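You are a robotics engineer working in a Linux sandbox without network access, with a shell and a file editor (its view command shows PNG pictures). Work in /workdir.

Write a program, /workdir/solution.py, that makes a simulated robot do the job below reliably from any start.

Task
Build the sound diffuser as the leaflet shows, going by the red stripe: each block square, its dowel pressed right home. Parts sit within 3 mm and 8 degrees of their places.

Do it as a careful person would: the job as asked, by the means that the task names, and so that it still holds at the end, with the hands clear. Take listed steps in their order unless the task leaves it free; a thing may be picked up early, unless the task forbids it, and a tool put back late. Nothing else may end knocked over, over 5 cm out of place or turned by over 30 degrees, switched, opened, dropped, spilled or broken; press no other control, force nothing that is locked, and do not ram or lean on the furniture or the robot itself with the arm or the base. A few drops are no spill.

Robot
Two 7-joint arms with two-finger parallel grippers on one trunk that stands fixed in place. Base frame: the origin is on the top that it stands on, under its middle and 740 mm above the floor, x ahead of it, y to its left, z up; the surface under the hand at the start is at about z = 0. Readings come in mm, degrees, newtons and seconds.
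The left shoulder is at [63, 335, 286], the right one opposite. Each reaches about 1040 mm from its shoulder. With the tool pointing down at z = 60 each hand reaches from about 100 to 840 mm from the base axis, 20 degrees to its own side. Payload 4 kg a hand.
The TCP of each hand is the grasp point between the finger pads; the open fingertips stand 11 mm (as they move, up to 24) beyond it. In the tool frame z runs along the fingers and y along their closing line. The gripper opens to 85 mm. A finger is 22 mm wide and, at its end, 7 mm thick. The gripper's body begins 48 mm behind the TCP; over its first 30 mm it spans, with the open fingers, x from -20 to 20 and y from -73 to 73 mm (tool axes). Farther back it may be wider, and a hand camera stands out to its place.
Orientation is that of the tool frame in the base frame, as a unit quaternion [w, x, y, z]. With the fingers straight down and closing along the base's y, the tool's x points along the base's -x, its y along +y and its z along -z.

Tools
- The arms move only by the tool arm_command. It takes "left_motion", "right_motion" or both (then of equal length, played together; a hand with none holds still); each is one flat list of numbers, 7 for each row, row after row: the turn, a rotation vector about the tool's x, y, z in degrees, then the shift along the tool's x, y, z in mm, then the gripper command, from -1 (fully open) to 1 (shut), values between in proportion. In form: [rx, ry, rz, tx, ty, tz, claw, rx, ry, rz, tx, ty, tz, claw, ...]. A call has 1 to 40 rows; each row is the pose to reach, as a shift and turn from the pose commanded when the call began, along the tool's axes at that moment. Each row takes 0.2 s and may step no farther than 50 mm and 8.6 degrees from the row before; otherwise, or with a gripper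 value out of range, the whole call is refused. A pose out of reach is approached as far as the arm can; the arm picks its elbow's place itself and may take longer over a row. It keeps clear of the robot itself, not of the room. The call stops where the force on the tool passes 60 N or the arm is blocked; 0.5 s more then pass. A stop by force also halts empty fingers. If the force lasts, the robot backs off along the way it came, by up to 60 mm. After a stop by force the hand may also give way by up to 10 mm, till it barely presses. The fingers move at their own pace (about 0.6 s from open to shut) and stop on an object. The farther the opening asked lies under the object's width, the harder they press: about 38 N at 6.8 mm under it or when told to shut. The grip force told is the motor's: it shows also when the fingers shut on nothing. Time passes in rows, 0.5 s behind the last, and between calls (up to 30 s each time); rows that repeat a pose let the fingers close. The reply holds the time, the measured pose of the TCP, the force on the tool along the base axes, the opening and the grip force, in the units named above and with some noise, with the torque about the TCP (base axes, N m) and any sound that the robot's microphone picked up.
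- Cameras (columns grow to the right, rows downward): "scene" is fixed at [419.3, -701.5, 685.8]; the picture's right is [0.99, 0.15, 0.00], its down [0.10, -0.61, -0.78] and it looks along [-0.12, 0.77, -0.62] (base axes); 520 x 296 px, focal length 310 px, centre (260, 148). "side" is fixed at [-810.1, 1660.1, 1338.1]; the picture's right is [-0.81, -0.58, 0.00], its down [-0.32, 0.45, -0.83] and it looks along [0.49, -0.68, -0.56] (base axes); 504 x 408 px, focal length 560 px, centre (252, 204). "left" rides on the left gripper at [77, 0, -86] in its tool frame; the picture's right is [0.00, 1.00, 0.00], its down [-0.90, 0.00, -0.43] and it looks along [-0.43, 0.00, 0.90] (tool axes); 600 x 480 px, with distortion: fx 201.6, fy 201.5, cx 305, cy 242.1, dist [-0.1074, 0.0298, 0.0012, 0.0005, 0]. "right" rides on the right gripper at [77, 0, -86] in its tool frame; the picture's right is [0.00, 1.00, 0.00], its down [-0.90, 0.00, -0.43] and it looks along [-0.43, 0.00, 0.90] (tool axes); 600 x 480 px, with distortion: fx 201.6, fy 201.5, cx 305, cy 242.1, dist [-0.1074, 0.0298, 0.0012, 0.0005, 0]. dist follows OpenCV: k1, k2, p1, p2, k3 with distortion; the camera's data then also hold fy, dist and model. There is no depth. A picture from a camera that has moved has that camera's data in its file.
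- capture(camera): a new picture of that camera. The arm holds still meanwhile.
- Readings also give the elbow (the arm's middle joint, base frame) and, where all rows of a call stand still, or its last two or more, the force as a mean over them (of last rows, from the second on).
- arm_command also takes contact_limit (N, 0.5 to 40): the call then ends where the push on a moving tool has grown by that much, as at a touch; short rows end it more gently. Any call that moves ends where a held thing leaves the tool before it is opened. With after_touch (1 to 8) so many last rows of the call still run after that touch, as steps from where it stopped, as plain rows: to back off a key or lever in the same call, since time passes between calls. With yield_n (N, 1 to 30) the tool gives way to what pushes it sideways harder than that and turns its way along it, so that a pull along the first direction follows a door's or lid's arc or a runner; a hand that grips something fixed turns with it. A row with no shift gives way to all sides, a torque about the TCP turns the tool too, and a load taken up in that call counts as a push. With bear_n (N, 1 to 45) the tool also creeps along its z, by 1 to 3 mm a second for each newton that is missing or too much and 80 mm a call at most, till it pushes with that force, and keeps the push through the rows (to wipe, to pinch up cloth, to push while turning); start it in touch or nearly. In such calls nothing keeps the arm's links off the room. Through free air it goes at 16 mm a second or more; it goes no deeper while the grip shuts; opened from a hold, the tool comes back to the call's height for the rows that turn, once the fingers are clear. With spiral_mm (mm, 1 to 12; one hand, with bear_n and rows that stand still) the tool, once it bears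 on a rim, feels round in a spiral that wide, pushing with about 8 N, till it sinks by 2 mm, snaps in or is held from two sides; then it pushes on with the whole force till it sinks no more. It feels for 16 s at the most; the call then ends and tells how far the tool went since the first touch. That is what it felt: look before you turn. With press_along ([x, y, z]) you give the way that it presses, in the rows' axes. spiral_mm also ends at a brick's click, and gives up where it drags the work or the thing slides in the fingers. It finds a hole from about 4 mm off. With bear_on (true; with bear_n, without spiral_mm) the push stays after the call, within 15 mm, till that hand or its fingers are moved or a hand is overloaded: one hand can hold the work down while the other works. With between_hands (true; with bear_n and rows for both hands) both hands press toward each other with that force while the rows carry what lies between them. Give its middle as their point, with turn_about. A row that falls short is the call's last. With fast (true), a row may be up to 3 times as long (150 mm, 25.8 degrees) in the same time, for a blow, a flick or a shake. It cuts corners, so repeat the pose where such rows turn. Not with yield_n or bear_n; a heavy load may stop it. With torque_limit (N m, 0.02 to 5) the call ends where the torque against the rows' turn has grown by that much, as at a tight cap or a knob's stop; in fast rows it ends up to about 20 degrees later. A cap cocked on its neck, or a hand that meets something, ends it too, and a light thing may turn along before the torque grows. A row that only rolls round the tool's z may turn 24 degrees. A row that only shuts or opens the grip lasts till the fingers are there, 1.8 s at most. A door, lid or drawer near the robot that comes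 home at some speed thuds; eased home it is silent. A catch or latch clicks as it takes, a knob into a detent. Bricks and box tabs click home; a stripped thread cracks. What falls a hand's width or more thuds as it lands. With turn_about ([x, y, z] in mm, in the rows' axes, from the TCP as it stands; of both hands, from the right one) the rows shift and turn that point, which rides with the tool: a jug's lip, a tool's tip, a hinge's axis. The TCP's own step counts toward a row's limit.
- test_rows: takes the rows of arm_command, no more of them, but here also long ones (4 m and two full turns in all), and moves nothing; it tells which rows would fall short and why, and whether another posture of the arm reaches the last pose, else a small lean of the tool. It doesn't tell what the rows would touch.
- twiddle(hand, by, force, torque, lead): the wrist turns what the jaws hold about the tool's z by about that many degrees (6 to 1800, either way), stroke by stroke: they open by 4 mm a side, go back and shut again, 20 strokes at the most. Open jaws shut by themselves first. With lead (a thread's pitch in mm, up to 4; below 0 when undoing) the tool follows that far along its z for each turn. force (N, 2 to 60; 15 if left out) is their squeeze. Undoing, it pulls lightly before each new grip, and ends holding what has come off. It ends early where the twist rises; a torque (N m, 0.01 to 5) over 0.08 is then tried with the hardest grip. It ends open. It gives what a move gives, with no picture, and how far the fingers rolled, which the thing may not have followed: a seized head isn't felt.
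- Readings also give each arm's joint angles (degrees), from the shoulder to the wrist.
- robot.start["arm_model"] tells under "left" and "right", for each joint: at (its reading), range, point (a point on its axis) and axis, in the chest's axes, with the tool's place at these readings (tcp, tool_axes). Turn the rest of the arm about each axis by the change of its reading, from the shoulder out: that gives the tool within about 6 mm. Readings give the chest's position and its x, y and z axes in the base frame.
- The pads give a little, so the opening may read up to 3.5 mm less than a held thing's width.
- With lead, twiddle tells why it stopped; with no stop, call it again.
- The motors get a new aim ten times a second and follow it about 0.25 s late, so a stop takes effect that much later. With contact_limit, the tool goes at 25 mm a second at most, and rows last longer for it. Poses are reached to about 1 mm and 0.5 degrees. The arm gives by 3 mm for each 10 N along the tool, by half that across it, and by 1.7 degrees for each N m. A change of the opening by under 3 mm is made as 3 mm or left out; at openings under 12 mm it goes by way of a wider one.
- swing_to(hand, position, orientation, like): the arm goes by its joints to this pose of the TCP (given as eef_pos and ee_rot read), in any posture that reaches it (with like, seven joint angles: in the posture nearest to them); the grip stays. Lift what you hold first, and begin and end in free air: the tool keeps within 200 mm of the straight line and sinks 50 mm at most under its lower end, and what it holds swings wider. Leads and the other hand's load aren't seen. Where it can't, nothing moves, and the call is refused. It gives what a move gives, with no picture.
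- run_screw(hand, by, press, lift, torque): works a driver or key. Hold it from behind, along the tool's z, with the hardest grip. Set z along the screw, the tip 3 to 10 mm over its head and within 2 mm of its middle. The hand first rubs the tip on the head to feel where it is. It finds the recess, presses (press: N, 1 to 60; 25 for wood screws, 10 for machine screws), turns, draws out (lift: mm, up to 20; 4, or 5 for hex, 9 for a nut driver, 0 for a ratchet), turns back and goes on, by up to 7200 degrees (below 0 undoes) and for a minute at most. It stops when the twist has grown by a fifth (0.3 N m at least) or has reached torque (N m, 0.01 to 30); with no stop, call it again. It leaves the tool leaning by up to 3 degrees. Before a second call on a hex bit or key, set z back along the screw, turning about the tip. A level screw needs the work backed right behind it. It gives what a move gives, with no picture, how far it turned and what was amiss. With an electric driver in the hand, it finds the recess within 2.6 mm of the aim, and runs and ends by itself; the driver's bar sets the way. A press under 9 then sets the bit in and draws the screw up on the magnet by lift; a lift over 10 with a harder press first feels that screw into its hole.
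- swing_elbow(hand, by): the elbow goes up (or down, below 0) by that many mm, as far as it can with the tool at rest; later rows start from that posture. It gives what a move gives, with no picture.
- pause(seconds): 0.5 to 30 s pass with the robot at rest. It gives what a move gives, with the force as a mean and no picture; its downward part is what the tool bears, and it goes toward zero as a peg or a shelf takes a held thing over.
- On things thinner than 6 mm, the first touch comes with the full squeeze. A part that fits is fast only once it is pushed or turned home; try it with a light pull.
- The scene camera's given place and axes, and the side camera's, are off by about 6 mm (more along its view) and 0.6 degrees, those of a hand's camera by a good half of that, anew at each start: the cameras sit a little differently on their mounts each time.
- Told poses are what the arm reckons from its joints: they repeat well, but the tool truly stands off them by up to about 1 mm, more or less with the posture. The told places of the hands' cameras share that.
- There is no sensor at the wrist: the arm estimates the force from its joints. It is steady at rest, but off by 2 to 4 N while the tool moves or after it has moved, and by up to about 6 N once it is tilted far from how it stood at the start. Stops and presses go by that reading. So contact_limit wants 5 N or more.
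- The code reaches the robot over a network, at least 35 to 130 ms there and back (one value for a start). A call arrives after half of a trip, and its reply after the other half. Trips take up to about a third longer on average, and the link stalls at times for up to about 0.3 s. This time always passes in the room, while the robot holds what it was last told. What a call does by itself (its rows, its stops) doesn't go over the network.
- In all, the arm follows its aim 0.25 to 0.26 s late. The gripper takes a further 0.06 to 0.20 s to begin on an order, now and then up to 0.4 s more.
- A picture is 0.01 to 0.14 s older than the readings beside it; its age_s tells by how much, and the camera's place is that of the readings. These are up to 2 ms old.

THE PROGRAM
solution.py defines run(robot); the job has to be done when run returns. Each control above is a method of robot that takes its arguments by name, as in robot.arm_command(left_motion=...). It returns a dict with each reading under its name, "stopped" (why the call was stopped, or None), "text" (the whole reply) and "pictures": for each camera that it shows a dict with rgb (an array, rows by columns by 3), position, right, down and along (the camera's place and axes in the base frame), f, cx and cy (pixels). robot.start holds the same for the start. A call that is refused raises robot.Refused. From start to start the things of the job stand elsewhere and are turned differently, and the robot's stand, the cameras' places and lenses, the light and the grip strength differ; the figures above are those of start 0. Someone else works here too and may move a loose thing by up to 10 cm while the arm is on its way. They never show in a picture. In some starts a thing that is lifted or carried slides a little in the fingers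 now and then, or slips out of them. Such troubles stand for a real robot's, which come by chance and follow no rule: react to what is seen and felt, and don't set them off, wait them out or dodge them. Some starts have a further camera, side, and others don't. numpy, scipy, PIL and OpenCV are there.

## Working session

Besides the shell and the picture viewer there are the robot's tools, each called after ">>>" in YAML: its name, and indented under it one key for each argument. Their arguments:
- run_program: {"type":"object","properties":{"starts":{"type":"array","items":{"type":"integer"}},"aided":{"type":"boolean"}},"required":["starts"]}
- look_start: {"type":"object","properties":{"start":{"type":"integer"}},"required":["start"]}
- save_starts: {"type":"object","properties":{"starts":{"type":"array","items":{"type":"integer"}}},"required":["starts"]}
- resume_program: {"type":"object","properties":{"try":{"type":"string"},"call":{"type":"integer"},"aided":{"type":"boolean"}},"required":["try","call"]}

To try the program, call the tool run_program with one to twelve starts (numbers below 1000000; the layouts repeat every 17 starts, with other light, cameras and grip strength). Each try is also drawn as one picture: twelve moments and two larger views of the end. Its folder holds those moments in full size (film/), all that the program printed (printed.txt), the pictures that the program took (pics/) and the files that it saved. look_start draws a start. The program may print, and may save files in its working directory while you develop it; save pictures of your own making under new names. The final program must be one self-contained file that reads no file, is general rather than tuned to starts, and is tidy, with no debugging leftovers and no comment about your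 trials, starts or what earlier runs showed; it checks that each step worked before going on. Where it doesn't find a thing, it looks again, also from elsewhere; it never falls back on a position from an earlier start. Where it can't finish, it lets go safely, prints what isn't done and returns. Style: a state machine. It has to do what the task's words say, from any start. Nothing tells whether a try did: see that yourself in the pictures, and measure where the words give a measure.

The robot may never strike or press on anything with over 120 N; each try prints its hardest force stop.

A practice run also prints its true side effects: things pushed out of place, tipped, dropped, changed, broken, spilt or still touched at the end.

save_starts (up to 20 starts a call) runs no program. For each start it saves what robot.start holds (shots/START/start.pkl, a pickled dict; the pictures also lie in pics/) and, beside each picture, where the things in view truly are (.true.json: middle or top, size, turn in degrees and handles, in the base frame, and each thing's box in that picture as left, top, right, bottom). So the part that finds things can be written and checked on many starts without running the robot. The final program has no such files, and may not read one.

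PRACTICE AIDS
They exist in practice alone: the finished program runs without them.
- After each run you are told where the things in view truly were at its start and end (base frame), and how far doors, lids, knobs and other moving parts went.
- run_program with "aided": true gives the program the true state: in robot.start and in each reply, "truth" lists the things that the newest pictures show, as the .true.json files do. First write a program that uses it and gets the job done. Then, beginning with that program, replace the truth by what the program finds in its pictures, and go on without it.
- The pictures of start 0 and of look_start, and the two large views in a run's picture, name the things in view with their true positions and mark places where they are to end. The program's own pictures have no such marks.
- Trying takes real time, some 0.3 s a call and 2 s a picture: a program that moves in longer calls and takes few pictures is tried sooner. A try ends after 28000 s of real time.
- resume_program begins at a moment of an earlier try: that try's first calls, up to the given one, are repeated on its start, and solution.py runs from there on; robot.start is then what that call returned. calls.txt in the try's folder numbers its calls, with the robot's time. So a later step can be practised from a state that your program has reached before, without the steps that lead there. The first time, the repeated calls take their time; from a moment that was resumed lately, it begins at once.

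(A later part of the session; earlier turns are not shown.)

```bash
cd /workdir && cat src/i_plan.py src/f_table.py
```

```text
# ---------------------------------------------------------------------------------- grips

QUARTER_TURNS = turn("z", np.arange(0, 360, 90))
PAD_MIDDLE = 12.0  # behind the fingertip
OFFSETS = (0, 5, 10, 15, 20)


@dataclass
class Grips:
    """Poses of the tool in a block's frame, and the width that the fingers close on."""
    poses: np.ndarray
    costs: np.ndarray
    width: float = WIDTH


def body_grips(holds, offsets):
    """Grips across a block for each (lean from its axis, height of the pads' middle, cost).

    The offsets move the pads toward the hand, which keeps them off what the block lies on.
    """
    poses, costs = [], []
    for lean, height, cost in holds:
        for side, offset in itertools.product((1, -1), offsets) if lean % 180 else [(1, 0)]:
            poses.append(shift(side * offset, 0, height) @ turn("y", side * lean) @ DOWN
                         @ shift(z=PAD_MIDDLE - fingertip(WIDTH)))
            costs.append(cost + (offset / 9) ** 2)
    return Grips((QUARTER_TURNS[:, None] @ np.array(poses)).reshape(-1, 4, 4), np.tile(costs, 4))


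def seating_hold(kind, lean, depth):
    """The fingers reach only so deep, as a block's neighbours are at least 30 mm lower."""
    sine, cosine = np.sin(np.radians(lean)), np.cos(np.radians(lean))
    return (lean, HEIGHT[kind] / 2 - depth + FINGER_HALF_WIDTH * sine + PAD_MIDDLE * cosine,
            (24 - depth) / 4 + 0.6 * (lean / 30) ** 2)


def doubt(kind, grips):
    """How badly the block's tilt shows in each grip: the camera has to see one of its sides."""
    aside = length(place_of(grips.poses @ NOMINAL_MOUNT)[:, :2])
    return HEIGHT[kind] / 300 * np.maximum(60 - aside, 0)


def seating_grips(kind, leans=range(0, 91, 15), depths=(24, 18), offsets=OFFSETS):
    grips = body_grips([seating_hold(kind, lean, depth) for lean in leans for depth in depths], offsets)
    doubts = doubt(kind, grips)
    return replace(grips, costs=np.where(doubts <= 6, grips.costs + doubts, np.inf))


def shifting_grips(kind, offsets=OFFSETS):
    heights = (HEIGHT[kind] / 2 - 10) * np.linspace(-1, 1, 3 if HEIGHT[kind] < 90 else 5)
    grips = body_grips([(lean, height, abs(height) / 30 + abs(lean - 90) / 60)
                        for lean in range(0, 181, 15) for height in heights], offsets)
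    return replace(grips, costs=grips.costs + doubt(kind, grips) / 6)


def dowel_grips(kind):
    width = 2 * DOWEL_RADIUS
    poses = [turn("z", roll) @ shift(side * (lean - 135) / 7, 0, -HEIGHT[kind] / 2 - 2.5)
             @ turn("y", side * lean) @ DOWN @ shift(-side * FINGER_HALF_WIDTH, 0, -fingertip(width))
             for roll in range(0, 360, 15) for lean in range(90, 151, 15) for side in (1, -1)]
    return Grips(np.array(poses), np.zeros(len(poses)), width)


def lean_cost(tools):
    lean = np.degrees(np.arccos(np.clip(-tools[..., 2, 2], -1, 1)))
    return np.where(lean < 80, 1.2 * (lean / 45) ** 2, np.inf)


# ---------------------------------------------------------------------------------- planning

STAND_OFF, LIFT, TUG_LENGTH = 70.0, 35.0, 45.0
APPROACH_PLAY, RELEASE_PLAY = np.array([22.0, 10.0]), 12.0  # openings beyond the gripped width
WAY_LEFT = np.array([1, 0.7, 0.4, 0.15, 0])  # the points at which a straight way is checked


@dataclass
class Goals:
    """Straight ways by which a block may reach a goal, and for each the cell, if it is a seat."""
    ways: np.ndarray
    costs: np.ndarray
    cells: list

    @classmethod
    def from_above(cls, poses, costs, cells, height):
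        poses = (np.reshape(poses, (-1, 1, 4, 4)) @ QUARTER_TURNS).reshape(-1, 1, 4, 4)
        return cls(shift(z=height * WAY_LEFT) @ poses, np.repeat(costs, 4),
                   [cell for cell in cells for _ in QUARTER_TURNS])


@dataclass
class Placing:
    joints: np.ndarray  # where the straight way begins
    goal: np.ndarray
    cell: tuple


@dataclass
class Job:
    """One block's move, and the grips and goals from which it was chosen."""
    arm: Arm
    block: Block
    grips: Grips
    goals: Goals
    cost: float
    grip: np.ndarray
    opening: float
    joints: np.ndarray  # at the stand-off
    placing: Placing


def cheapest(jobs):
    return min(filter(None, jobs), key=lambda job: job.cost, default=None)


class Planner:
    def __init__(self, table, arms):
        self.table, self.arms = table, arms
        self.setbacks = []  # poses of the tool at which something went wrong
        self.awkward = []  # poses from which a block had to be shifted

    def other(self, arm):
        return self.arms[arm is self.arms[0]]

    def space(self, arm, without=(), other_at_rest=True):
        other = self.other(arm)
        boxes = self.table.boxes(without) + other.boxes(other.rest if other_at_rest else other.joints)
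        return Space(arm.kinematics, boxes, self.table.ground)

    def setback_cost(self, tools):
        return sum(3.0 * ((length(place_of(tools) - place_of(pose)) < 25)
                          & ((tools[:, :3, :3] * pose[:3, :3]).sum((1, 2)) > 2.95))
                   for pose in self.setbacks)

    def picks(self, arm, block, tools, costs, width):
        """Ways to grip at these poses: the pose's index, the joints, the cost and the opening."""
        space, around, shut = self.space(arm), self.space(arm, [block]), hand_shape(width)
        costs = costs + lean_cost(tools) + self.setback_cost(tools)
        usable = np.flatnonzero(np.isfinite(costs))
        approach = tools[usable, None] @ shift(z=-STAND_OFF * WAY_LEFT)
        lift = shift(z=LIFT * np.array([0, 0.5, 1])) @ tools[usable, None]
        by_play = np.array([gap_cost(space.least_gaps(approach, hand_shape(width + play)))
                            for play in APPROACH_PLAY])
        costs = costs[usable] + by_play.min(0)
        clear = np.isfinite(costs)
        costs[clear] += gap_cost(around.least_gaps(lift[clear], shut)) / 2
        ways = np.concatenate([approach[:, [0, -1]], lift[:, -1:]], 1)
        way, joints, costs = space.postures(ways, costs, shut)
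        return usable[way], joints, costs, width + APPROACH_PLAY[by_play.argmin(0)[way]]

    def placings(self, arm, block, grips, goals, width):
        """Ways to take a block to a goal: the grip's index, the goal's, the joints and the cost."""
        space, shut = self.space(arm, [block]), hand_shape(width)
        ways = (goals.ways @ grips[:, None, None]).reshape((-1,) + goals.ways.shape[1:])
        costs = (np.tile(goals.costs, len(grips)) + lean_cost(ways[:, -1]) / 4
                 + self.setback_cost(ways[:, -1]))
        usable = np.flatnonzero(np.isfinite(costs))
        gaps = np.minimum(space.least_gaps(ways[usable], hand_shape(width + RELEASE_PLAY)),
                          space.hand_gaps(ways[usable, -1], shut))
        way, joints, costs = space.postures(ways[usable, ::2], costs[usable] + gap_cost(gaps), shut)
        return *np.divmod(usable[way], max(len(goals.cells), 1)), joints, costs

    def placing(self, arm, goals):
        """The best way to set down what the arm holds, or None."""
        _, goal, joints, costs = self.placings(arm, arm.held, arm.grip[None], goals, WIDTH)
        if not len(costs):
            return None
        best = np.argmin(costs + swing_time(arm.joints, joints) / 3)
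        return Placing(joints[best], goals.ways[goal[best], -1], goals.cells[goal[best]])

    def job(self, arm, block, grips, goals):
        """The best way for an arm to pick a block and bring it to one of the goals, or None."""
        if not goals.cells or self.lying_on(block):
            return None
        grip, joints, costs, openings = self.picks(arm, block, block.pose @ grips.poses,
                                                   grips.costs, grips.width)
        travel, other = swing_time(arm.joints, joints), self.other(arm)
        costs = costs + (travel + swing_time(other.joints, other.rest)) / 8 + np.minimum(travel, 1.0)
        ranked = np.array(list(dict.fromkeys(grip[np.argsort(costs)])))
        best = None
        for batch in (ranked[i:i + 12] for i in range(0, len(ranked), 12)):
            if best and best.cost < costs[grip == batch[0]].min() + goals.costs.min() + 1:
                break
            held, goal, ends, end_costs = self.placings(arm, block, grips.poses[batch], goals,
                                                        grips.width)
            totals = costs[:, None] + end_costs + swing_time(joints[:, None], ends) / 5
            totals[grip[:, None] != batch[held]] = np.inf
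            if totals.size:
                i, j = np.unravel_index(totals.argmin(), totals.shape)
                placing = Placing(ends[j], goals.ways[goal[j], -1], goals.cells[goal[j]])
                best = cheapest([best, Job(arm, block, grips, goals, totals[i, j], grips.poses[grip[i]],
                                           openings[i], joints[i], placing)])
        return best

    def best_job(self, block, grips, goals):
        return cheapest(self.job(arm, block, grips, goals) for arm in self.arms)

    def loose_near(self, boxes, gap, apart_from):
        """The loose blocks that come closer than the gap to any of the boxes."""
        return [block for block in self.table.loose
                if block is not apart_from and block.boxes.gap_to(boxes) < gap]

    def lying_on(self, block):
        raised = block.body.grown(-4.0).at(shift(z=20))
        return [other for other in self.loose_near(raised, 0.0, block)
                if other.pose[2, 3] > block.pose[2, 3] + 10]

    def in_the_way(self, cell, block):
        """The loose blocks that lie where this one would go down into a cell."""
        side = WIDTH / 2
        shaft = Boxes.spanning((-side, side, -side, side, 0, 200)).at(shift(*HOLES[cell]))
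        return self.loose_near(shaft.at(self.table.backing), 3.0, block)

    def ease(self, block, poses, grips, goals=None):
        """What it would cost to pick the block, and take it to a goal, from each of the poses."""
        table = replace(self.table, loose=[other for other in self.table.loose if other is not block])
        tools = (poses[:, None] @ grips.poses).reshape(-1, 4, 4)
        ease = np.full(len(poses), 30.0)
        for arm in self.arms:
            onward = np.full(len(grips.poses), 12.0)
            if goals and goals.cells:
                grip, _, _, costs = self.placings(arm, block, grips.poses, goals, grips.width)
                np.minimum.at(onward, grip, costs)
            tool, _, costs, _ = Planner(table, self.arms).picks(
                arm, block, tools, np.tile(grips.costs + onward, len(poses)), grips.width)
            np.minimum.at(ease, tool // len(grips.poses), costs)
        return ease + sum(8.0 * (length(place_of(poses) - place_of(pose)) < 25)
                          * (poses[:, :3, 2] @ pose[:3, 2] > 0.95) for pose in self.awkward)

    def seats(self, block, cells):
        cells = [cell for cell in cells if not self.in_the_way(cell, block)]
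        highest = max([HEIGHT[PLAN[cell]] for cell in self.table.filled], default=10.0)
        return Goals.from_above([seat(self.table.backing, cell) for cell in cells],
                                np.zeros(len(cells)), cells, highest + DOWEL_LENGTH + SWING_GAP + 4)

    def resting_places(self, block, slant=0.0, away_from=None):
        """Bare places for a block: lying, ready to be seated, or on its top, ready to be laid."""
        lying = shift(z=WIDTH / 2) @ turn("z", np.arange(0, 360, 30)) @ turn("y", 90)
        on_top = shift(z=block.half[2]) @ turn("z", np.arange(0, 90, 30)) @ turn("y", 180)
        shape = Block(block.kind, np.eye(4)).boxes
        space = self.space(self.arms[0], [block])

        def best(count, attitudes, *next_move):
            poses = (shift(*self.table.spots.T)[:, None] @ attitudes).reshape(-1, 4, 4)
            room = space.hand_gaps(shift(z=14) @ poses, shape.grown(10.0))
            under = self.table.ground[map_cells(apply(poses, CORNERS * block.half))]
            poses = poses[(room > 2) & (np.ptp(under, axis=1) == 0)]
            if away_from is not None:
                poses = poses[length(place_of(poses) - away_from) > 170]
            costs = (self.ease(block, poses, *next_move) + np.maximum(180 - poses[:, 0, 3], 0) / 30
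                     + length(place_of(poses) - place_of(block.pose)) / 400)
            order = np.argsort(costs)[:count]
            return poses[order], costs[order]

        poses, costs = best(24, lying, seating_grips(block.kind, [45, 60], [24], [5]),
                            self.seats(block, self.table.open_cells(block.kind)))
        rise = -shape.at(turn("y", 90 - slant)).corners()[..., 2].min() - WIDTH / 2
        others, other_costs = best(6, on_top, body_grips([(135, -5, 2.0)], [5]))
        return Goals.from_above(np.r_[shift(z=rise) @ poses @ turn("y", -slant), others],
                                np.r_[costs, other_costs], (len(poses) + len(others)) * [None], 50.0)

    def tugs(self, block):
        """Ways along the table by which a block can be drawn out of a tight corner."""
        directions = turn("z", np.arange(0, 360, 15))[:, :3, 0]
        slides = TUG_LENGTH * directions[:, None] * (1 - WAY_LEFT)[:, None]
        ways = shift(*np.moveaxis(slides, -1, 0)) @ block.pose
        core = Block(block.kind, np.eye(4)).body.grown(-5.0)
        gaps = self.space(self.arms[0], [block]).hand_gaps(ways, core)
        ways = ways[gaps.min(1) > np.minimum(gaps[:, 0], 4.0) - 1]
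        to_spots = length(place_of(ways[:, -1:]) - self.table.spots).min(1, initial=500)
        costs = self.ease(block, ways[:, -1], shifting_grips(block.kind, [0, 10])) + to_spots / 100
        best = np.argsort(costs)[:4]
        return Goals(ways[best], costs[best], len(best) * [None])

    def next_seating(self, kind):
        """The easiest job out of the best way to share a kind's open cells among its blocks."""
        blocks, cells, grips = self.table.loose_of(kind), self.table.open_cells(kind), seating_grips(kind)
        jobs = {(block, cell): self.best_job(block, grips, self.seats(block, [cell]))
                for block in blocks for cell in cells}
        shares = [[jobs[pair] for pair in zip(blocks, order) if jobs[pair]]
                  for order in itertools.permutations(cells)]
        return cheapest(min(shares, key=lambda share: (-len(share), sum(job.cost for job in share))))

    def next_shifting(self, kind):
        """A job that moves a block elsewhere, for when none of the kind can be seated as it lies."""
        blocks, cells = self.table.loose_of(kind), self.table.open_cells(kind)
        shifts = [(other, place_of(self.table.backing)) for cell in cells
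                  for other in self.in_the_way(cell, None)]
        shifts += [(other, place_of(block.pose)) for block in blocks for other in self.lying_on(block)]
        shifts += [(block, None) for block in blocks]
        crowded = blocks + seated_blocks(self.table.backing, cells)
        shifts += [(other, place_of(block.pose)) for gap in (20, 70, 160) for block in crowded
                   for other in self.loose_near(block.body, gap, block)]
        for block, away_from in sorted(shifts, key=lambda shifted: shifted[0].times_shifted // 3):
            self.awkward.append(block.pose)
            places = self.resting_places(block, away_from=away_from)
            job = (self.best_job(block, shifting_grips(block.kind), places)
                   or self.best_job(block, dowel_grips(block.kind), self.tugs(block)))
            if job:
                return job
        return None

    def reach(self, arm, ways, costs, shape, without=()):
        """The cheapest of some straight ways of the tool: its cost, its index and the joints."""
        space = self.space(arm, without)
        costs = costs + gap_cost(space.least_gaps(ways, shape)) + self.setback_cost(ways[:, -1])
        way, joints, costs = space.postures(ways, costs, shape)
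        costs = costs + swing_time(arm.joints, joints) / 4
        return min(zip(costs, way, joints), key=lambda found: found[0], default=(np.inf, None, None))

    def way_out(self, arm):
        """The pose in free air to which the tool can draw straight up or, if empty, straight back."""
        space, steps = self.space(arm, other_at_rest=False), np.arange(0.0, 160.0, 12.0)
        ways = np.array([shift(z=steps) @ arm.pose, arm.pose @ shift(z=-steps)][:1 if arm.held else 2])
        gaps = space.hand_gaps(ways, arm.shape)
        strains = space.strains(np.tile(arm.joints, (len(ways), 1)), ways, arm.shape)
        faults = np.cumsum((gaps < min(gaps[0, 0], TIGHT_GAP) - 1) | np.isinf(strains), 1)
        merit = np.minimum(gaps, SWING_GAP + 2) - steps / 25 - 50 * faults - 500 * (steps < LIFT)
        return ways.reshape(-1, 4, 4)[merit.argmax()]


# ---------------------------------------------------------------------------------- the table

@dataclass
class Table:
    """What is known of the things on the table."""
    backing: np.ndarray = None
    leaflet: np.ndarray = None
    loose: list = field(default_factory=list)
    filled: list = field(default_factory=list)
    # Places that looked wrong, and from where; a thing found there once more is not doubted again.
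    doubted: list = field(default_factory=list)
    # The height to keep above at each cell of the map, and where a block could be laid down.
    ground: np.ndarray = field(default_factory=lambda: np.full(MAP_SHAPE, UNSEEN_HEIGHT))
    spots: np.ndarray = field(default_factory=lambda: np.zeros((0, 3)))

    @property
    def board(self):
        return Boxes(shift(z=-BACKING_HALF[2])[None], BACKING_HALF[None]).at(self.backing)

    @property
    def seated(self):
        return seated_blocks(self.backing, self.filled)

    def open_cells(self, kind):
        return [cell for cell in PLAN if PLAN[cell] == kind and cell not in self.filled]

    def loose_of(self, kind):
        return [block for block in self.loose if block.kind == kind]

    @property
    def due(self):
        """The kind of block whose turn it is."""
        return next((kind for kind in HEIGHT if self.open_cells(kind)), None)

    def missing(self, held):
        return {kind: len(self.open_cells(kind)) - len(self.loose_of(kind))
                - (held is not None and held.kind == kind) for kind in HEIGHT}

    def way_down(self, cell):
        """Shifts from a seat by which a block comes down, keeping off each neighbour's top edge."""
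        stops = []
        for kind, height in reversed(HEIGHT.items()):
            offsets = np.array([cell] + [other for other in self.filled if PLAN[other] == kind]) - cell
            offsets = offsets[np.abs(offsets).max(1) <= 1]
            if len(offsets) > 1:
                aside = self.backing[:3, :2] @ -np.sign(offsets.T @ (3 - np.abs(offsets).sum(1)))
                stops += [aside + (height + 9) * UP, aside + (height - 6) * UP]
        return shift(*np.transpose(stops + [(DOWEL_LENGTH + 5) * UP]))

    def cell_under(self, block):
        """The open cell of its kind in which a block stands square, home or not."""
        for cell in self.open_cells(block.kind):
            off = inverse(seat(self.backing, cell)) @ block.pose
            if (length(off[:2, 3]) < 9 and off[2, 3] < DOWEL_LENGTH - 3 and off[2, 2] > 0.99
                    and abs((yaw_of(off) + 45) % 90 - 45) < 8):
                return cell
        return None

    def boxes(self, without=()):
        if self.backing is None:
            return Boxes()
        loose = [block.boxes for block in self.loose if block not in without]
        return sum(loose, self.board + bodies(self.seated) + leaflet_boxes(self.leaflet))

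    def find_fixtures(self, views):
        overhead = Overhead(views)
        backing, leaflet = find_backing(overhead, self.filled), find_leaflet(overhead)
        if backing is None or leaflet is None:
            return False
        self.backing, self.leaflet = refine_backing(views, backing, self.filled, Boxes())[1], leaflet
        self.ground = np.minimum(self.ground, BOARD_TOP + HEIGHT["tall"])
        return True

    def calibrate(self, arm, views):
        calibrate(arm.mount, [view for view in views if view.mount is arm.mount], self.backing)
        if not arm.mount.calibrated or not self.find_fixtures(views):
            raise Hindered(f"the {arm.side} camera's views of the backing disagree")

    def find_loose(self, views, arms, rng):
        bases = MAST + arms[0].kinematics.column + arms[1].kinematics.column
        before, self.loose = self.loose, []
        wanted = self.missing(arms[0].held or arms[1].held)
        self.loose = find_blocks(views, wanted, self.screens() + bases, rng)
        for block in self.loose:
            orient_block(block, self.screens(block))
            block.times_shifted = sum(old.times_shifted for old in before
                                      if length(place_of(old.pose) - place_of(block.pose)) < 25)
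        self.map_ground(views, bases)

    def screens(self, block=None):
        """All that may hide a block or the backing from a camera."""
        others = [other for other in self.loose if other is not block]
        return bodies(self.seated + others) + leaflet_boxes(self.leaflet)[:1]

    def confirm(self, view, arm):
        """Checks that the things near enough to be seen well are where they were."""
        load = arm.load.at(view.tool).grown(2.0)
        screens, board = self.screens() + load, placed(backing_pattern(self.filled), self.backing)
        things = [(f"a {block.kind} block", block.pose, 0.4,
                   view.agreement(block.pattern, self.screens(block) + load)) for block in self.loose]
        things += [("the backing", self.backing, 0.7, view.agreement(board, screens)),
                   ("the leaflet", self.leaflet, 0.58, leaflet_agreement(view, self.leaflet, screens))]
        for name, pose, least, share in things:
            sight, case = view.eye - place_of(pose), np.r_[place_of(pose), view.eye / 8]
            if length(sight) < 450 and unit(sight)[2] > 0.25 and share < 0.85: note("confirm", name, place_of(pose), share)
            if (share < least and length(sight) < 450 and unit(sight)[2] > 0.25
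                    and all(length(case - other) > 10 for other in self.doubted)):
                self.doubted.append(case)
                raise Hindered(f"{name} is not where it was")

    def track_backing(self, view, arm):
        screens = bodies(self.loose) + arm.load.at(view.tool).grown(1.0)
        fit, pose = refine_backing([view], self.backing, self.filled, screens)
        if fit < 0.4:
            raise Hindered("the backing does not show as it should")
        self.backing = pose

    def shows_seated(self, block, cell, view):
        """Whether the view shows the block square on the backing at a cell."""
        home = seat(self.backing, cell)
        fit, pose = refine_block(block, home, [view], self.screens(block), (1, 1, 1, 0.3, 0.3, 4))
        off = to_vector(inverse(home) @ pose)
        note("seated", fit, off)
        return fit > 0.45 and length(off[:2]) < 5 and off[2] < 3 and length(off[3:]) < 7

    def look_closely(self, block, view, rng):
        """Corrects a loose block's pose by a view from close by."""
        screens = self.screens(block)
        block.views = [view] + block.views[:4]
        views = block.views[:3]
        nearby = climb(rating(block, [view] + views, screens), np.array(4 * [block.pose]),
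                       (4, 4, 4, 5, 5, 5), 12, rng)
        fits = [refine_block(block, pose, views, screens) for pose in (block.pose, nearby)]
        fit, pose = fits[int(fits[1][0] > fits[0][0] + 0.05)]
        note("close", block.kind, fits[0][0], fits[1][0], to_vector(inverse(block.pose) @ pose))
        if fit < 0.45 or view.agreement(Block(block.kind, pose).pattern, screens) < 0.25:
            raise Hindered(f"the {block.kind} block does not show as it should")
        block.pose = pose
        orient_block(block, screens, trust=1.0)

    def map_ground(self, views, bases):
        """Maps the racks and other boards, and the bare spots on them and on the table."""
        things = self.boxes()
        wood, bare = np.zeros((2,) + MAP_SHAPE)
        for view in views:
            labels = np.where(view.covered_by(things.grown(3.0)), HIDDEN, view.labels)
            labels = view.label_at(MAP_POINTS + BOARD_TOP * UP, labels)
            weight = unit(view.eye - MAP_POINTS)[..., 2] ** 3
            wood += weight * np.isin(labels, (WOOD, RED, YELLOW))
            bare += weight * np.isin(labels, (PALE, OTHER))
        seen = wood + bare > 0.1
        nearest = ndimage.distance_transform_edt(~seen, return_distances=False, return_indices=True)
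        boards = ndimage.binary_opening(ndimage.binary_closing(wood > bare), iterations=2)
        boards = ndimage.binary_dilation(boards, iterations=4, mask=wood > bare)[tuple(nearest)]
        covered = things.distances((MAP_POINTS + 10 * UP).reshape(-1, 3)).min(0).reshape(MAP_SHAPE) < 12
        under_backing = self.board.distances(MAP_POINTS.reshape(-1, 3))[0].reshape(MAP_SHAPE) < 4
        self.ground = BOARD_TOP * ndimage.binary_dilation(boards & ~under_backing)

        feet = np.transpose(map_cells((things + bases).corners().reshape(-1, 3)))[:, ::-1]
        on_table = cv2.fillConvexPoly(np.zeros(MAP_SHAPE, np.uint8),
                                      cv2.convexHull(feet.astype(np.int32)), 1) > 0
        free = on_table & seen & ~covered
        room = CELL * sum(ndimage.distance_transform_edt(free & level) for level in (boards, ~boards))
        spots = []
        while room.max() > 30 and len(spots) < 24:
            cell = np.unravel_index(room.argmax(), MAP_SHAPE)
            spots.append(MAP_POINTS[cell] + self.ground[cell] * UP)
            room[length(MAP_POINTS - MAP_POINTS[cell]) < 55] = 0
        self.spots = np.reshape(spots, (-1, 3))
```

```bash
cd /workdir && cat src/e_things.py
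```

```text
# ---------------------------------------------------------------------------------- the leaflet

SHEET = turn("x", 90 - LEAFLET_LEAN)  # the printed face in the leaflet's frame, y up its slope
PRINT = (OTHER, WOOD, RED, YELLOW, TEAL, ORANGE, BROWN)
# For some heights up the sheet: where it is blank, and where its pictures are.
SHEET_PATTERN = {45: ((-206, -106, 48, 57, 196, 204), (-170, -140, -65, -35, -5, 70, 110, 150, 181)),
                 75: ((-200, -120, -100, 52, 57, 196, 204), (-165, -140, -60, -25, 10, 70, 110, 181)),
                 112: ((-180, -120, -90, 30, 55, 196, 204), (-28, -8, 70, 100, 150, 181)),
                 152: ((-180, -120, -60, 0, 60, 110, 190), ()),
                 195: ((-204, -101, 110), (-175, -150, -125, 150, 170))}


def leaflet_boxes(pose):
    """The sheet, its foot and its strut."""
    side = LEAFLET_HALF_WIDTH
    return (Boxes.spanning((-side, side, 0, LEAFLET_SLOPE, -6, 0)).at(SHEET)
            + Boxes.spanning((-side, side, 2, LEAFLET_DEPTH, 0, 5),
                             (-135, 135, 80, LEAFLET_DEPTH - 10, 0, 130))).at(pose)


def leaflet_pattern():
    pattern = []
    for height, (blank, printed) in SHEET_PATTERN.items():
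        for xs, colours in ((blank, (PALE,)), (printed, PRINT)):
            if xs:
                pattern.append((apply(SHEET, grid(xs, [height])).round(3), colours, len(xs)))
    return pattern


def leaflet_agreement(view, pose, screens):
    """How often the sheet's blank places look lighter than its printed ones, if they are in sight."""
    lights = []
    for colours in ((PALE,), PRINT):
        points = np.concatenate([part[0] for part in placed(leaflet_pattern(), pose) if part[1] == colours])
        seen = view.shows(points, screens)
        if seen.mean() < 0.4:
            return np.nan
        lights.append(sample(view.rgb, view.project(points[seen]))[:, 2] + 10)
    return np.mean(lights[0][:, None] > 1.15 * lights[1])


def find_leaflet(overhead):
    pose, score = overhead.match(leaflet_pattern(), np.arange(-150, -29, 2))
    if score < 0.62:
        return None
    side = LEAFLET_HALF_WIDTH
    edges = (Edges.of_outline(rectangle(-side, side, 7, LEAFLET_SLOPE), UP, 20)
             + Edges.of_outline(rectangle(64, 188, 19, 122), UP, 8)).at(SHEET)
    for reach in (5, 3):
        marks = [find_edges(view, edges, pose, Boxes(), reach) for view in overhead.views]
        pose = fit_pose(marks, pose, (8, 8, 0.01, 0.01, 0.01, 2))
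    return pose


# ---------------------------------------------------------------------------------- the blocks

@dataclass(eq=False)
class Block:
    """A block's frame lies in the middle of its body; the dowel points along -z."""
    kind: str
    pose: np.ndarray
    views: list = field(default_factory=list)
    times_shifted: int = 0
    times_pressed: int = 0

    @property
    def half(self):
        return np.array([WIDTH, WIDTH, HEIGHT[self.kind]]) / 2

    @property
    def body(self):
        return Boxes(self.pose[None], self.half[None])

    @property
    def boxes(self):
        r, foot = DOWEL_RADIUS, -self.half[2]
        return self.body + Boxes.spanning((-r, r, -r, r, foot - DOWEL_LENGTH, foot)).at(self.pose)

    @property
    def pattern(self):
        return [(apply(self.pose, LATTICE * (self.half - 7)), (COLOUR[self.kind],))]


def bodies(blocks):
    return sum((block.body for block in blocks), Boxes())


class Silhouette:
    """Rates poses of a block by how much of its colour, and how little else, they cover in a view."""

    def __init__(self, view, block, screens):
        self.view, self.half, labels = view, block.half, view.labels
        around = place_of(block.pose) + CORNERS * (block.half[2] + 25)
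        pixels = view.project(around)
        self.origin = np.clip(pixels.min(0), 0, view.size - 2).astype(int)
        end = np.clip(pixels.max(0), self.origin + 2, view.size).astype(int)
        worth = np.where(labels >= YELLOW, -0.3, -1.0)
        own = labels == COLOUR[block.kind]
        worth[own] = np.where(view.covered_by(screens)[own], 0.0, 1.0)
        in_front = screens.crossings(view.eye, block.body.grown(-8.0).corners()[0]).any(1)
        worth[(labels == HIDDEN) | view.covered_by(screens[in_front])] = 0.0
        worth = worth[self.origin[1]:end[1], self.origin[0]:end[0]].astype(np.float32)
        self.running_sum = np.cumsum(cv2.GaussianBlur(worth, (0, 0), 1.0), 1)
        toward = unit(view.eye - place_of(block.pose))
        a = unit(np.cross(toward, [0.6, 0.8, 0.01]))
        patch = view.project(place_of(block.pose) + np.array([0 * a, a, np.cross(toward, a)]))
        usual_area = (WIDTH + 2 * HEIGHT[block.kind]) * WIDTH / 2
        self.scale = 1 / max(abs(np.linalg.det(patch[1:] - patch[0])) * usual_area, 1.0)

    def rate(self, poses):
        """For each pose the worth of the pixels in its outline, summed along that outline."""
        corners = self.view.project(apply(poses, CORNERS * self.half)) - self.origin
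        eye = ((self.view.eye - place_of(poses))[:, None] @ poses[:, :3, :3])[:, 0]
        facing = (np.einsum("efk,nk->nef", BOX_EDGE_FACES, eye)
                  > np.abs(BOX_EDGE_FACES) @ self.half)
        sense = facing[..., 1] * 1.0 - facing[..., 0]
        pose, edge = np.nonzero(sense)
        start = corners[pose, BOX_EDGES[edge, 0]].astype(np.float32)
        run = corners[pose, BOX_EDGES[edge, 1]].astype(np.float32) - start
        rise = sense[pose, edge] * run[:, 1] * self.scale
        steps = (np.arange(10, dtype=np.float32)[:, None] + 0.5) / 10
        sums = sample(self.running_sum, (start - np.float32([0.5, 0]))[:, None] + steps * run[:, None])
        return np.bincount(pose, sums.mean(1) * rise, len(poses))


def climb(rate, poses, spread, rounds, rng, tries=24):
    """Random hill climbing from several poses at once, keeping fewer of them as it goes."""
    for left in range(rounds, 0, -1):
        steps = rng.normal(size=(len(poses), tries, 6)) * spread
        steps *= rng.random((len(poses), tries, 6)) < 0.6
        steps[:, 0] = 0
        trials = poses[:, None] @ from_vector(steps)
        scores = rate(trials.reshape(-1, 4, 4)).reshape(len(poses), tries)
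        order = np.argsort(-scores.max(1))[:max(int(0.75 * len(poses)), 6)]
        poses = trials[order, scores.argmax(1)[order]]
        spread = np.multiply(spread, 0.15 ** (1 / rounds))
    return poses[0]


def rating(block, views, screens):
    """A function that rates poses of the block by its silhouettes."""
    silhouettes = [Silhouette(view, block, screens) for view in views]

    def rate(poses):
        lowest = poses[:, 2, 3] - np.abs(poses[:, 2, :3]) @ block.half
        return np.mean([s.rate(poses) for s in silhouettes], 0) - 0.02 * np.maximum(-2 - lowest, 0)

    return rate


def search_block(block, screens, rng):
    """The pose of a block whose place is roughly known."""
    rate = rating(block, block.views, screens)
    starts = [turn("z", yaw) for yaw in range(0, 90, 22)]
    starts += [turn("z", yaw) @ turn("x", 90) for yaw in range(0, 180, 15)]
    starts += [turn("z", yaw) @ turn("x", 42) @ turn("z", roll)
               for yaw in range(0, 360, 30) for roll in (0, 45)]
    poses = shift(*place_of(block.pose)) @ np.array(starts)
    best = climb(rate, poses, (6, 6, 7, 10, 10, 14), 12, rng)
    if block.kind == "short":
        others = [best @ turn("x", 90), best @ turn("y", 90)]
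    else:
        others = [best @ turn("z", 30), best @ turn("z", -30)]
    return climb(rate, np.array(2 * [best, *others]), (2, 2, 2, 4, 4, 6), 10, rng)


def refine_block(block, pose, views, screens, leeway=(4, 4, 4, 6, 6, 6)):
    """How well the block's edges fit near a pose, and the pose at which they fit best."""
    edges, expected = Edges.of_box(block.half, 7), pose
    for reach in (3.5, 2.5, 1.5):
        marks = [find_edges(view, edges, pose, screens, reach) for view in views]
        pose = fit_pose(marks, pose, leeway, expected)
    return support(marks, pose), pose


def find_grip(view, kind, grip):
    """The tool's pose in the frame of the block it holds, which can only slide between the pads."""
    view = View(view.lens, view.mount, PALM, Boxes())
    block = Block(kind, view.tool @ inverse(grip))
    pads = fingers(WIDTH - 3).at(view.tool)
    tip = -block.half[2] - DOWEL_LENGTH
    edges = Edges.of_box(block.half, 5) + Edges.of_lines(
        [((x, -5, tip), (x, 5, tip), (np.sign(x), 0, 0), -UP) for x in (DOWEL_RADIUS, -DOWEL_RADIUS)], 2)
    rate = rating(block, [view], Boxes())

    def fitted(pose):
        for reach in (4.0, 2.5, 1.5, 1.5):
            marks = find_edges(view, edges, pose, pads + Block(kind, pose).body.grown(-0.5), reach)
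            pose = fit_pose([marks], pose, (10, 0.7, 10, 0.5, 10, 0.5), block.pose)
        found = np.exp(-(marks.misses(pose) / 0.6) ** 2) @ length(marks.directions)
        slide = length(to_vector(inverse(block.pose) @ pose))
        return found - marks.sought / 2 + 20 * rate(pose[None])[0] - np.sqrt(slide), pose

    steps = np.arange(-22, 23, 2.0)
    slides = (view.tool @ shift(steps[:, None], 0, steps).reshape(-1, 4, 4)
              @ turn("y", np.arange(-36, 37, 4))[:, None] @ inverse(grip))
    guesses = [block.pose] + [poses[rate(poses).argmax()] for poses in slides]
    merit, pose = max(map(fitted, guesses), key=lambda fit: fit[0])
    note("grip", merit, to_vector(inverse(block.pose) @ pose))
    return inverse(pose) @ view.tool


def dowel_evidence(block, pose, screens):
    """Above zero where the views show a dowel as the pose has it, below zero where they show none."""
    axis = apply(pose, np.outer(-block.half[2] - np.array([2.0, 5.0, 8.0, 11.0]), UP))
    screens = screens + block.body.grown(1.0)
    evidence = 0.0
    for view in block.views:
        aside = 2.3 * DOWEL_RADIUS * unit(np.cross(pose[:3, 2], view.eye - axis))
        points = np.array([axis, axis + aside, axis - aside])
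        seen = view.shows(points.reshape(-1, 3), screens).reshape(3, -1).all(0)
        middle, left, right = np.log(sample(view.rgb, view.project(points)) + 10)
        contrast = np.minimum(length(middle - left), length(middle - right))
        labels = view.label_at(points)
        on_block = block.body.hide(view.eye, axis + 30 * unit(axis - view.eye))
        on_wood = (labels[1:] == WOOD).any(0)
        wooden = on_block | np.isin(labels[0], (WOOD, YELLOW))
        vote = np.clip(wooden * contrast / np.where(on_block, 0.45, 0.13) - 1, -1, 1)
        weight = np.where(on_block, 1.0, np.where(on_wood, 0.1, 0.5))
        evidence += (vote * weight * seen).mean() * min(350 / length(view.eye - axis[0]), 2.0) ** 2
    return evidence


def orient_block(block, screens, trust=0.0):
    """Turns the block's frame over if its views show the dowel at the other end."""
    flipped = block.pose @ turn("x", 180)
    if dowel_evidence(block, flipped, screens) > dowel_evidence(block, block.pose, screens) + trust:
        block.pose = flipped


VOXELS = MAP_POINTS[::2, ::2, None] + np.arange(12.0, 190.0, 2 * CELL)[:, None] * UP


def find_blocks(views, wanted, known, rng):
    """Finds up to so many blocks of each kind apart from the known boxes, where the views agree."""
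    voxels = VOXELS.reshape(-1, 3)
    labels = np.array([view.label_at(voxels) for view in views])
    plain, coloured = (labels != HIDDEN) & (labels < YELLOW), (labels >= YELLOW).sum(0)
    found = []
    for kind, count in wanted.items():
        hits = (labels == COLOUR[kind]).sum(0)
        near = np.flatnonzero(hits >= 2)
        near = near[known.distances(voxels[near]).min(0) > 8]
        against = sum(row[near] & ~known.hide(view.eye, voxels[near]) for view, row in zip(views, plain))
        votes = np.zeros(len(voxels))
        votes[near] = hits[near] / (0.6 * hits[near] + 0.4 * coloured[near] + against + 0.7)
        candidates = {}
        for _ in range(count + 4):
            smooth = ndimage.gaussian_filter(votes.reshape(VOXELS.shape[:3]) ** 2, 1.3).ravel()
            if smooth.max() < 0.15 or sum(merit > 0.6 for merit in candidates.values()) >= count:
                break
            seed = voxels[smooth.argmax()]
            votes[near[length(voxels[near] - seed) < 25]] = 0
            screens = known + bodies(found + list(candidates))
            block, merit = block_at(seed, kind, views, screens, rng)
            note("block", kind, place_of(block.pose), merit, len(block.views))
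            if merit > 0.35:
                candidates[block] = merit
                votes[near[block.body.distances(voxels[near])[0] < 14]] = 0
        found += sorted(candidates, key=candidates.get, reverse=True)[:count]
    return found


def block_at(place, kind, views, screens, rng):
    """The block that fits best around a place, and how well (0 to 1)."""
    views = sorted((view for view in views if view.shows(place[None], screens)[0]),
                   key=lambda view: length(view.eye - place))
    block = Block(kind, shift(*place), views[:6])
    if len(views) < 2:
        return block, 0.0
    fit, block.pose = refine_block(block, search_block(block, screens, rng), block.views, screens)
    shares = np.array([view.agreement(block.pattern, screens) for view in views])
    if np.isfinite(shares).sum() < 2 or screens.distances(place_of(block.pose)[None]).min() < 10:
        return block, 0.0
    afloat = block.body.corners()[..., 2].min() > BOARD_TOP + WIDTH + 6 and screens.gap_to(block.body) > 6
    return block, 0.0 if afloat else fit * np.nanmean(shares)


# ---------------------------------------------------------------------------------- the backing

def seat(backing, cell):
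    """The pose of the block that belongs in a cell, when it is right home."""
    return backing @ shift(*HOLES[cell]) @ shift(z=HEIGHT[PLAN[cell]] / 2)


def seated_blocks(backing, cells):
    return [Block(PLAN[cell], seat(backing, cell)) for cell in cells]


def backing_pattern(filled):
    """The backing's stripe, its rim and the blocks that are in it."""
    x, y, _ = BACKING_HALF - 7
    rim = np.r_[grid((-x, x), np.linspace(-y, y, 9)), grid(np.linspace(-x, x, 9), [y]),
                grid((-80, -60, 60, 80), [STRIPE_Y])]
    pattern = [(grid(np.linspace(-44, 44, 9), [STRIPE_Y]), (RED,), 1.0), (rim, (WOOD,), 1.0)]
    for cell in filled:
        top = HOLES[cell] + grid((-13, 13), (-13, 13), HEIGHT[PLAN[cell]])
        pattern.append((top, (COLOUR[PLAN[cell]],), 0.25))
    return pattern


def find_backing(overhead, filled):
    x, y, _ = BACKING_HALF + 15
    around = np.r_[grid((-x, x), np.linspace(-y, y, 5)), grid(np.linspace(-x, x, 5), (-y, y))]
    pattern = backing_pattern(filled) + [(around, (PALE,), 0.3)]
    pose, score = overhead.match(placed(pattern, shift(z=BOARD_TOP)), np.arange(0, 360, 3))
    note("rough backing", place_of(pose), yaw_of(pose), score)
    return pose @ shift(z=BOARD_TOP) if score > 0.5 else None


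def find_holes(view, pose, cells, screens, reach):
    """The middles of the backing's open holes, within so many mm of where the pose puts them."""
    steps = np.arange(-reach - 7, reach + 7.1, 0.5)
    patch = grid(steps, steps).reshape(len(steps), len(steps), 3)
    points, pixels, sought = [], [], 0
    for hole in (HOLES[cell] for cell in cells):
        rim = apply(pose, hole + rectangle(-6, 6, -6, 6))
        if not view.shows(rim, screens).all() or unit(view.eye - rim[0])[2] < 0.55:
            continue
        sought += 2
        light = sample(view.rgb, view.project(apply(pose, hole + patch)))[..., 0]
        dark = 1 - light / max(np.percentile(light, 65), 1.0)
        spot = cv2.GaussianBlur(dark, (0, 0), 4) - cv2.GaussianBlur(dark, (0, 0), 10)
        middle = patch.reshape(-1, 3)[np.argmax(spot * (length(patch) <= reach))]
        radius = length(patch - middle)
        ring = dark[(radius > 7.5) & (radius < 9)]
        depth = dark[radius < 2].mean() - np.median(ring)
        if depth < 0.25 or np.ptp(ring) > 0.6 * depth:
            continue
        weight = np.clip((dark - np.median(ring)) / depth - 0.25, 0, 0.35) * (radius < 7.5)
        middle = (patch * weight[..., None]).sum((0, 1)) / weight.sum()
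        points += [hole, hole]
        pixels += 2 * [view.project(apply(pose, (hole + middle)[None]))[0]]
    return Marks(view, np.reshape(points, (-1, 3)), np.reshape(pixels, (-1, 2)),
                 np.tile(1.5 * np.eye(2), (len(points) // 2, 1)), sought)


def backing_marks(view, pose, filled, screens, reach):
    """The holes and the edges of the backing and of its blocks, as found in a view."""
    (x, y, _), (a, b) = BACKING_HALF, STRIPE_HALF
    edges = (Edges.of_outline(rectangle(-x, x, -y, y), UP, 20)
             + Edges.of_outline(rectangle(-a, a, STRIPE_Y - b, STRIPE_Y + b), UP, 20))
    for block in seated_blocks(np.eye(4), filled):
        top = Edges.of_box(block.half, 18)
        edges += top[top.points[:, 2] > block.half[2] - 1].at(block.pose)
    screens = screens + bodies(seated_blocks(pose, filled))
    pixels = reach * view.lens["f"] / length(view.eye - place_of(pose))
    return [find_holes(view, pose, [cell for cell in PLAN if cell not in filled], screens, reach),
            find_edges(view, edges, pose, screens, max(pixels, 1.5))]


def refine_backing(views, pose, filled, screens):
    """How well the backing fits near a pose (not a number if hidden), and where it fits best."""
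    expected = shift(z=BOARD_TOP - pose[2, 3]) @ pose
    for reach in (7.0, 4.0, 2.0):
        marks = [m for view in views for m in backing_marks(view, pose, filled, screens, reach)]
        if sum(m.sought for m in marks) < 10:
            return np.nan, expected
        pose = fit_pose(marks, pose, (3, 3, 0.3, 0.001, 0.001, 2), expected)
    note("backing", support(marks, pose), [(len(m), m.sought) for m in marks[:2]], place_of(pose), yaw_of(pose))
    return support(marks, pose), pose


def calibrate(mount, views, backing):
    """Finds how a hand's camera sits, from its views of the empty backing's holes."""

    def unpack(numbers):
        return from_vector(numbers[:6]), backing @ shift(*numbers[6:9]) @ turn("z", numbers[9])

    def misses(numbers):
        error, pose = unpack(numbers)
        seen = [m.misses(pose, m.view.told_pose @ error) / 0.6 for m in marks]
        height = (pose[2, 3] - BOARD_TOP) / 0.3
        return np.concatenate(seen + [numbers[:6] / (3, 3, 3, 0.35, 0.35, 0.35), [height]])

    numbers, pose = np.zeros(10), backing
    for reach in (14.0, 7.0, 4.0):
        marks = [find_holes(view, pose, PLAN, Boxes(), reach) for view in views]
        marks = [m for m in marks if len(m) >= 8]
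        numbers = least_squares(misses, numbers, loss="cauchy", f_scale=reach / 3).x
        mount.error, pose = unpack(numbers)
    mount.calibrated = sum(np.median(np.abs(m.misses(pose))) < 0.9 for m in marks) >= 3
    note("mount", numbers, [(len(m)//2, round(float(np.median(np.abs(m.misses(pose)))),2)) for m in marks])
    if not mount.calibrated:
        mount.error = np.eye(4)
```

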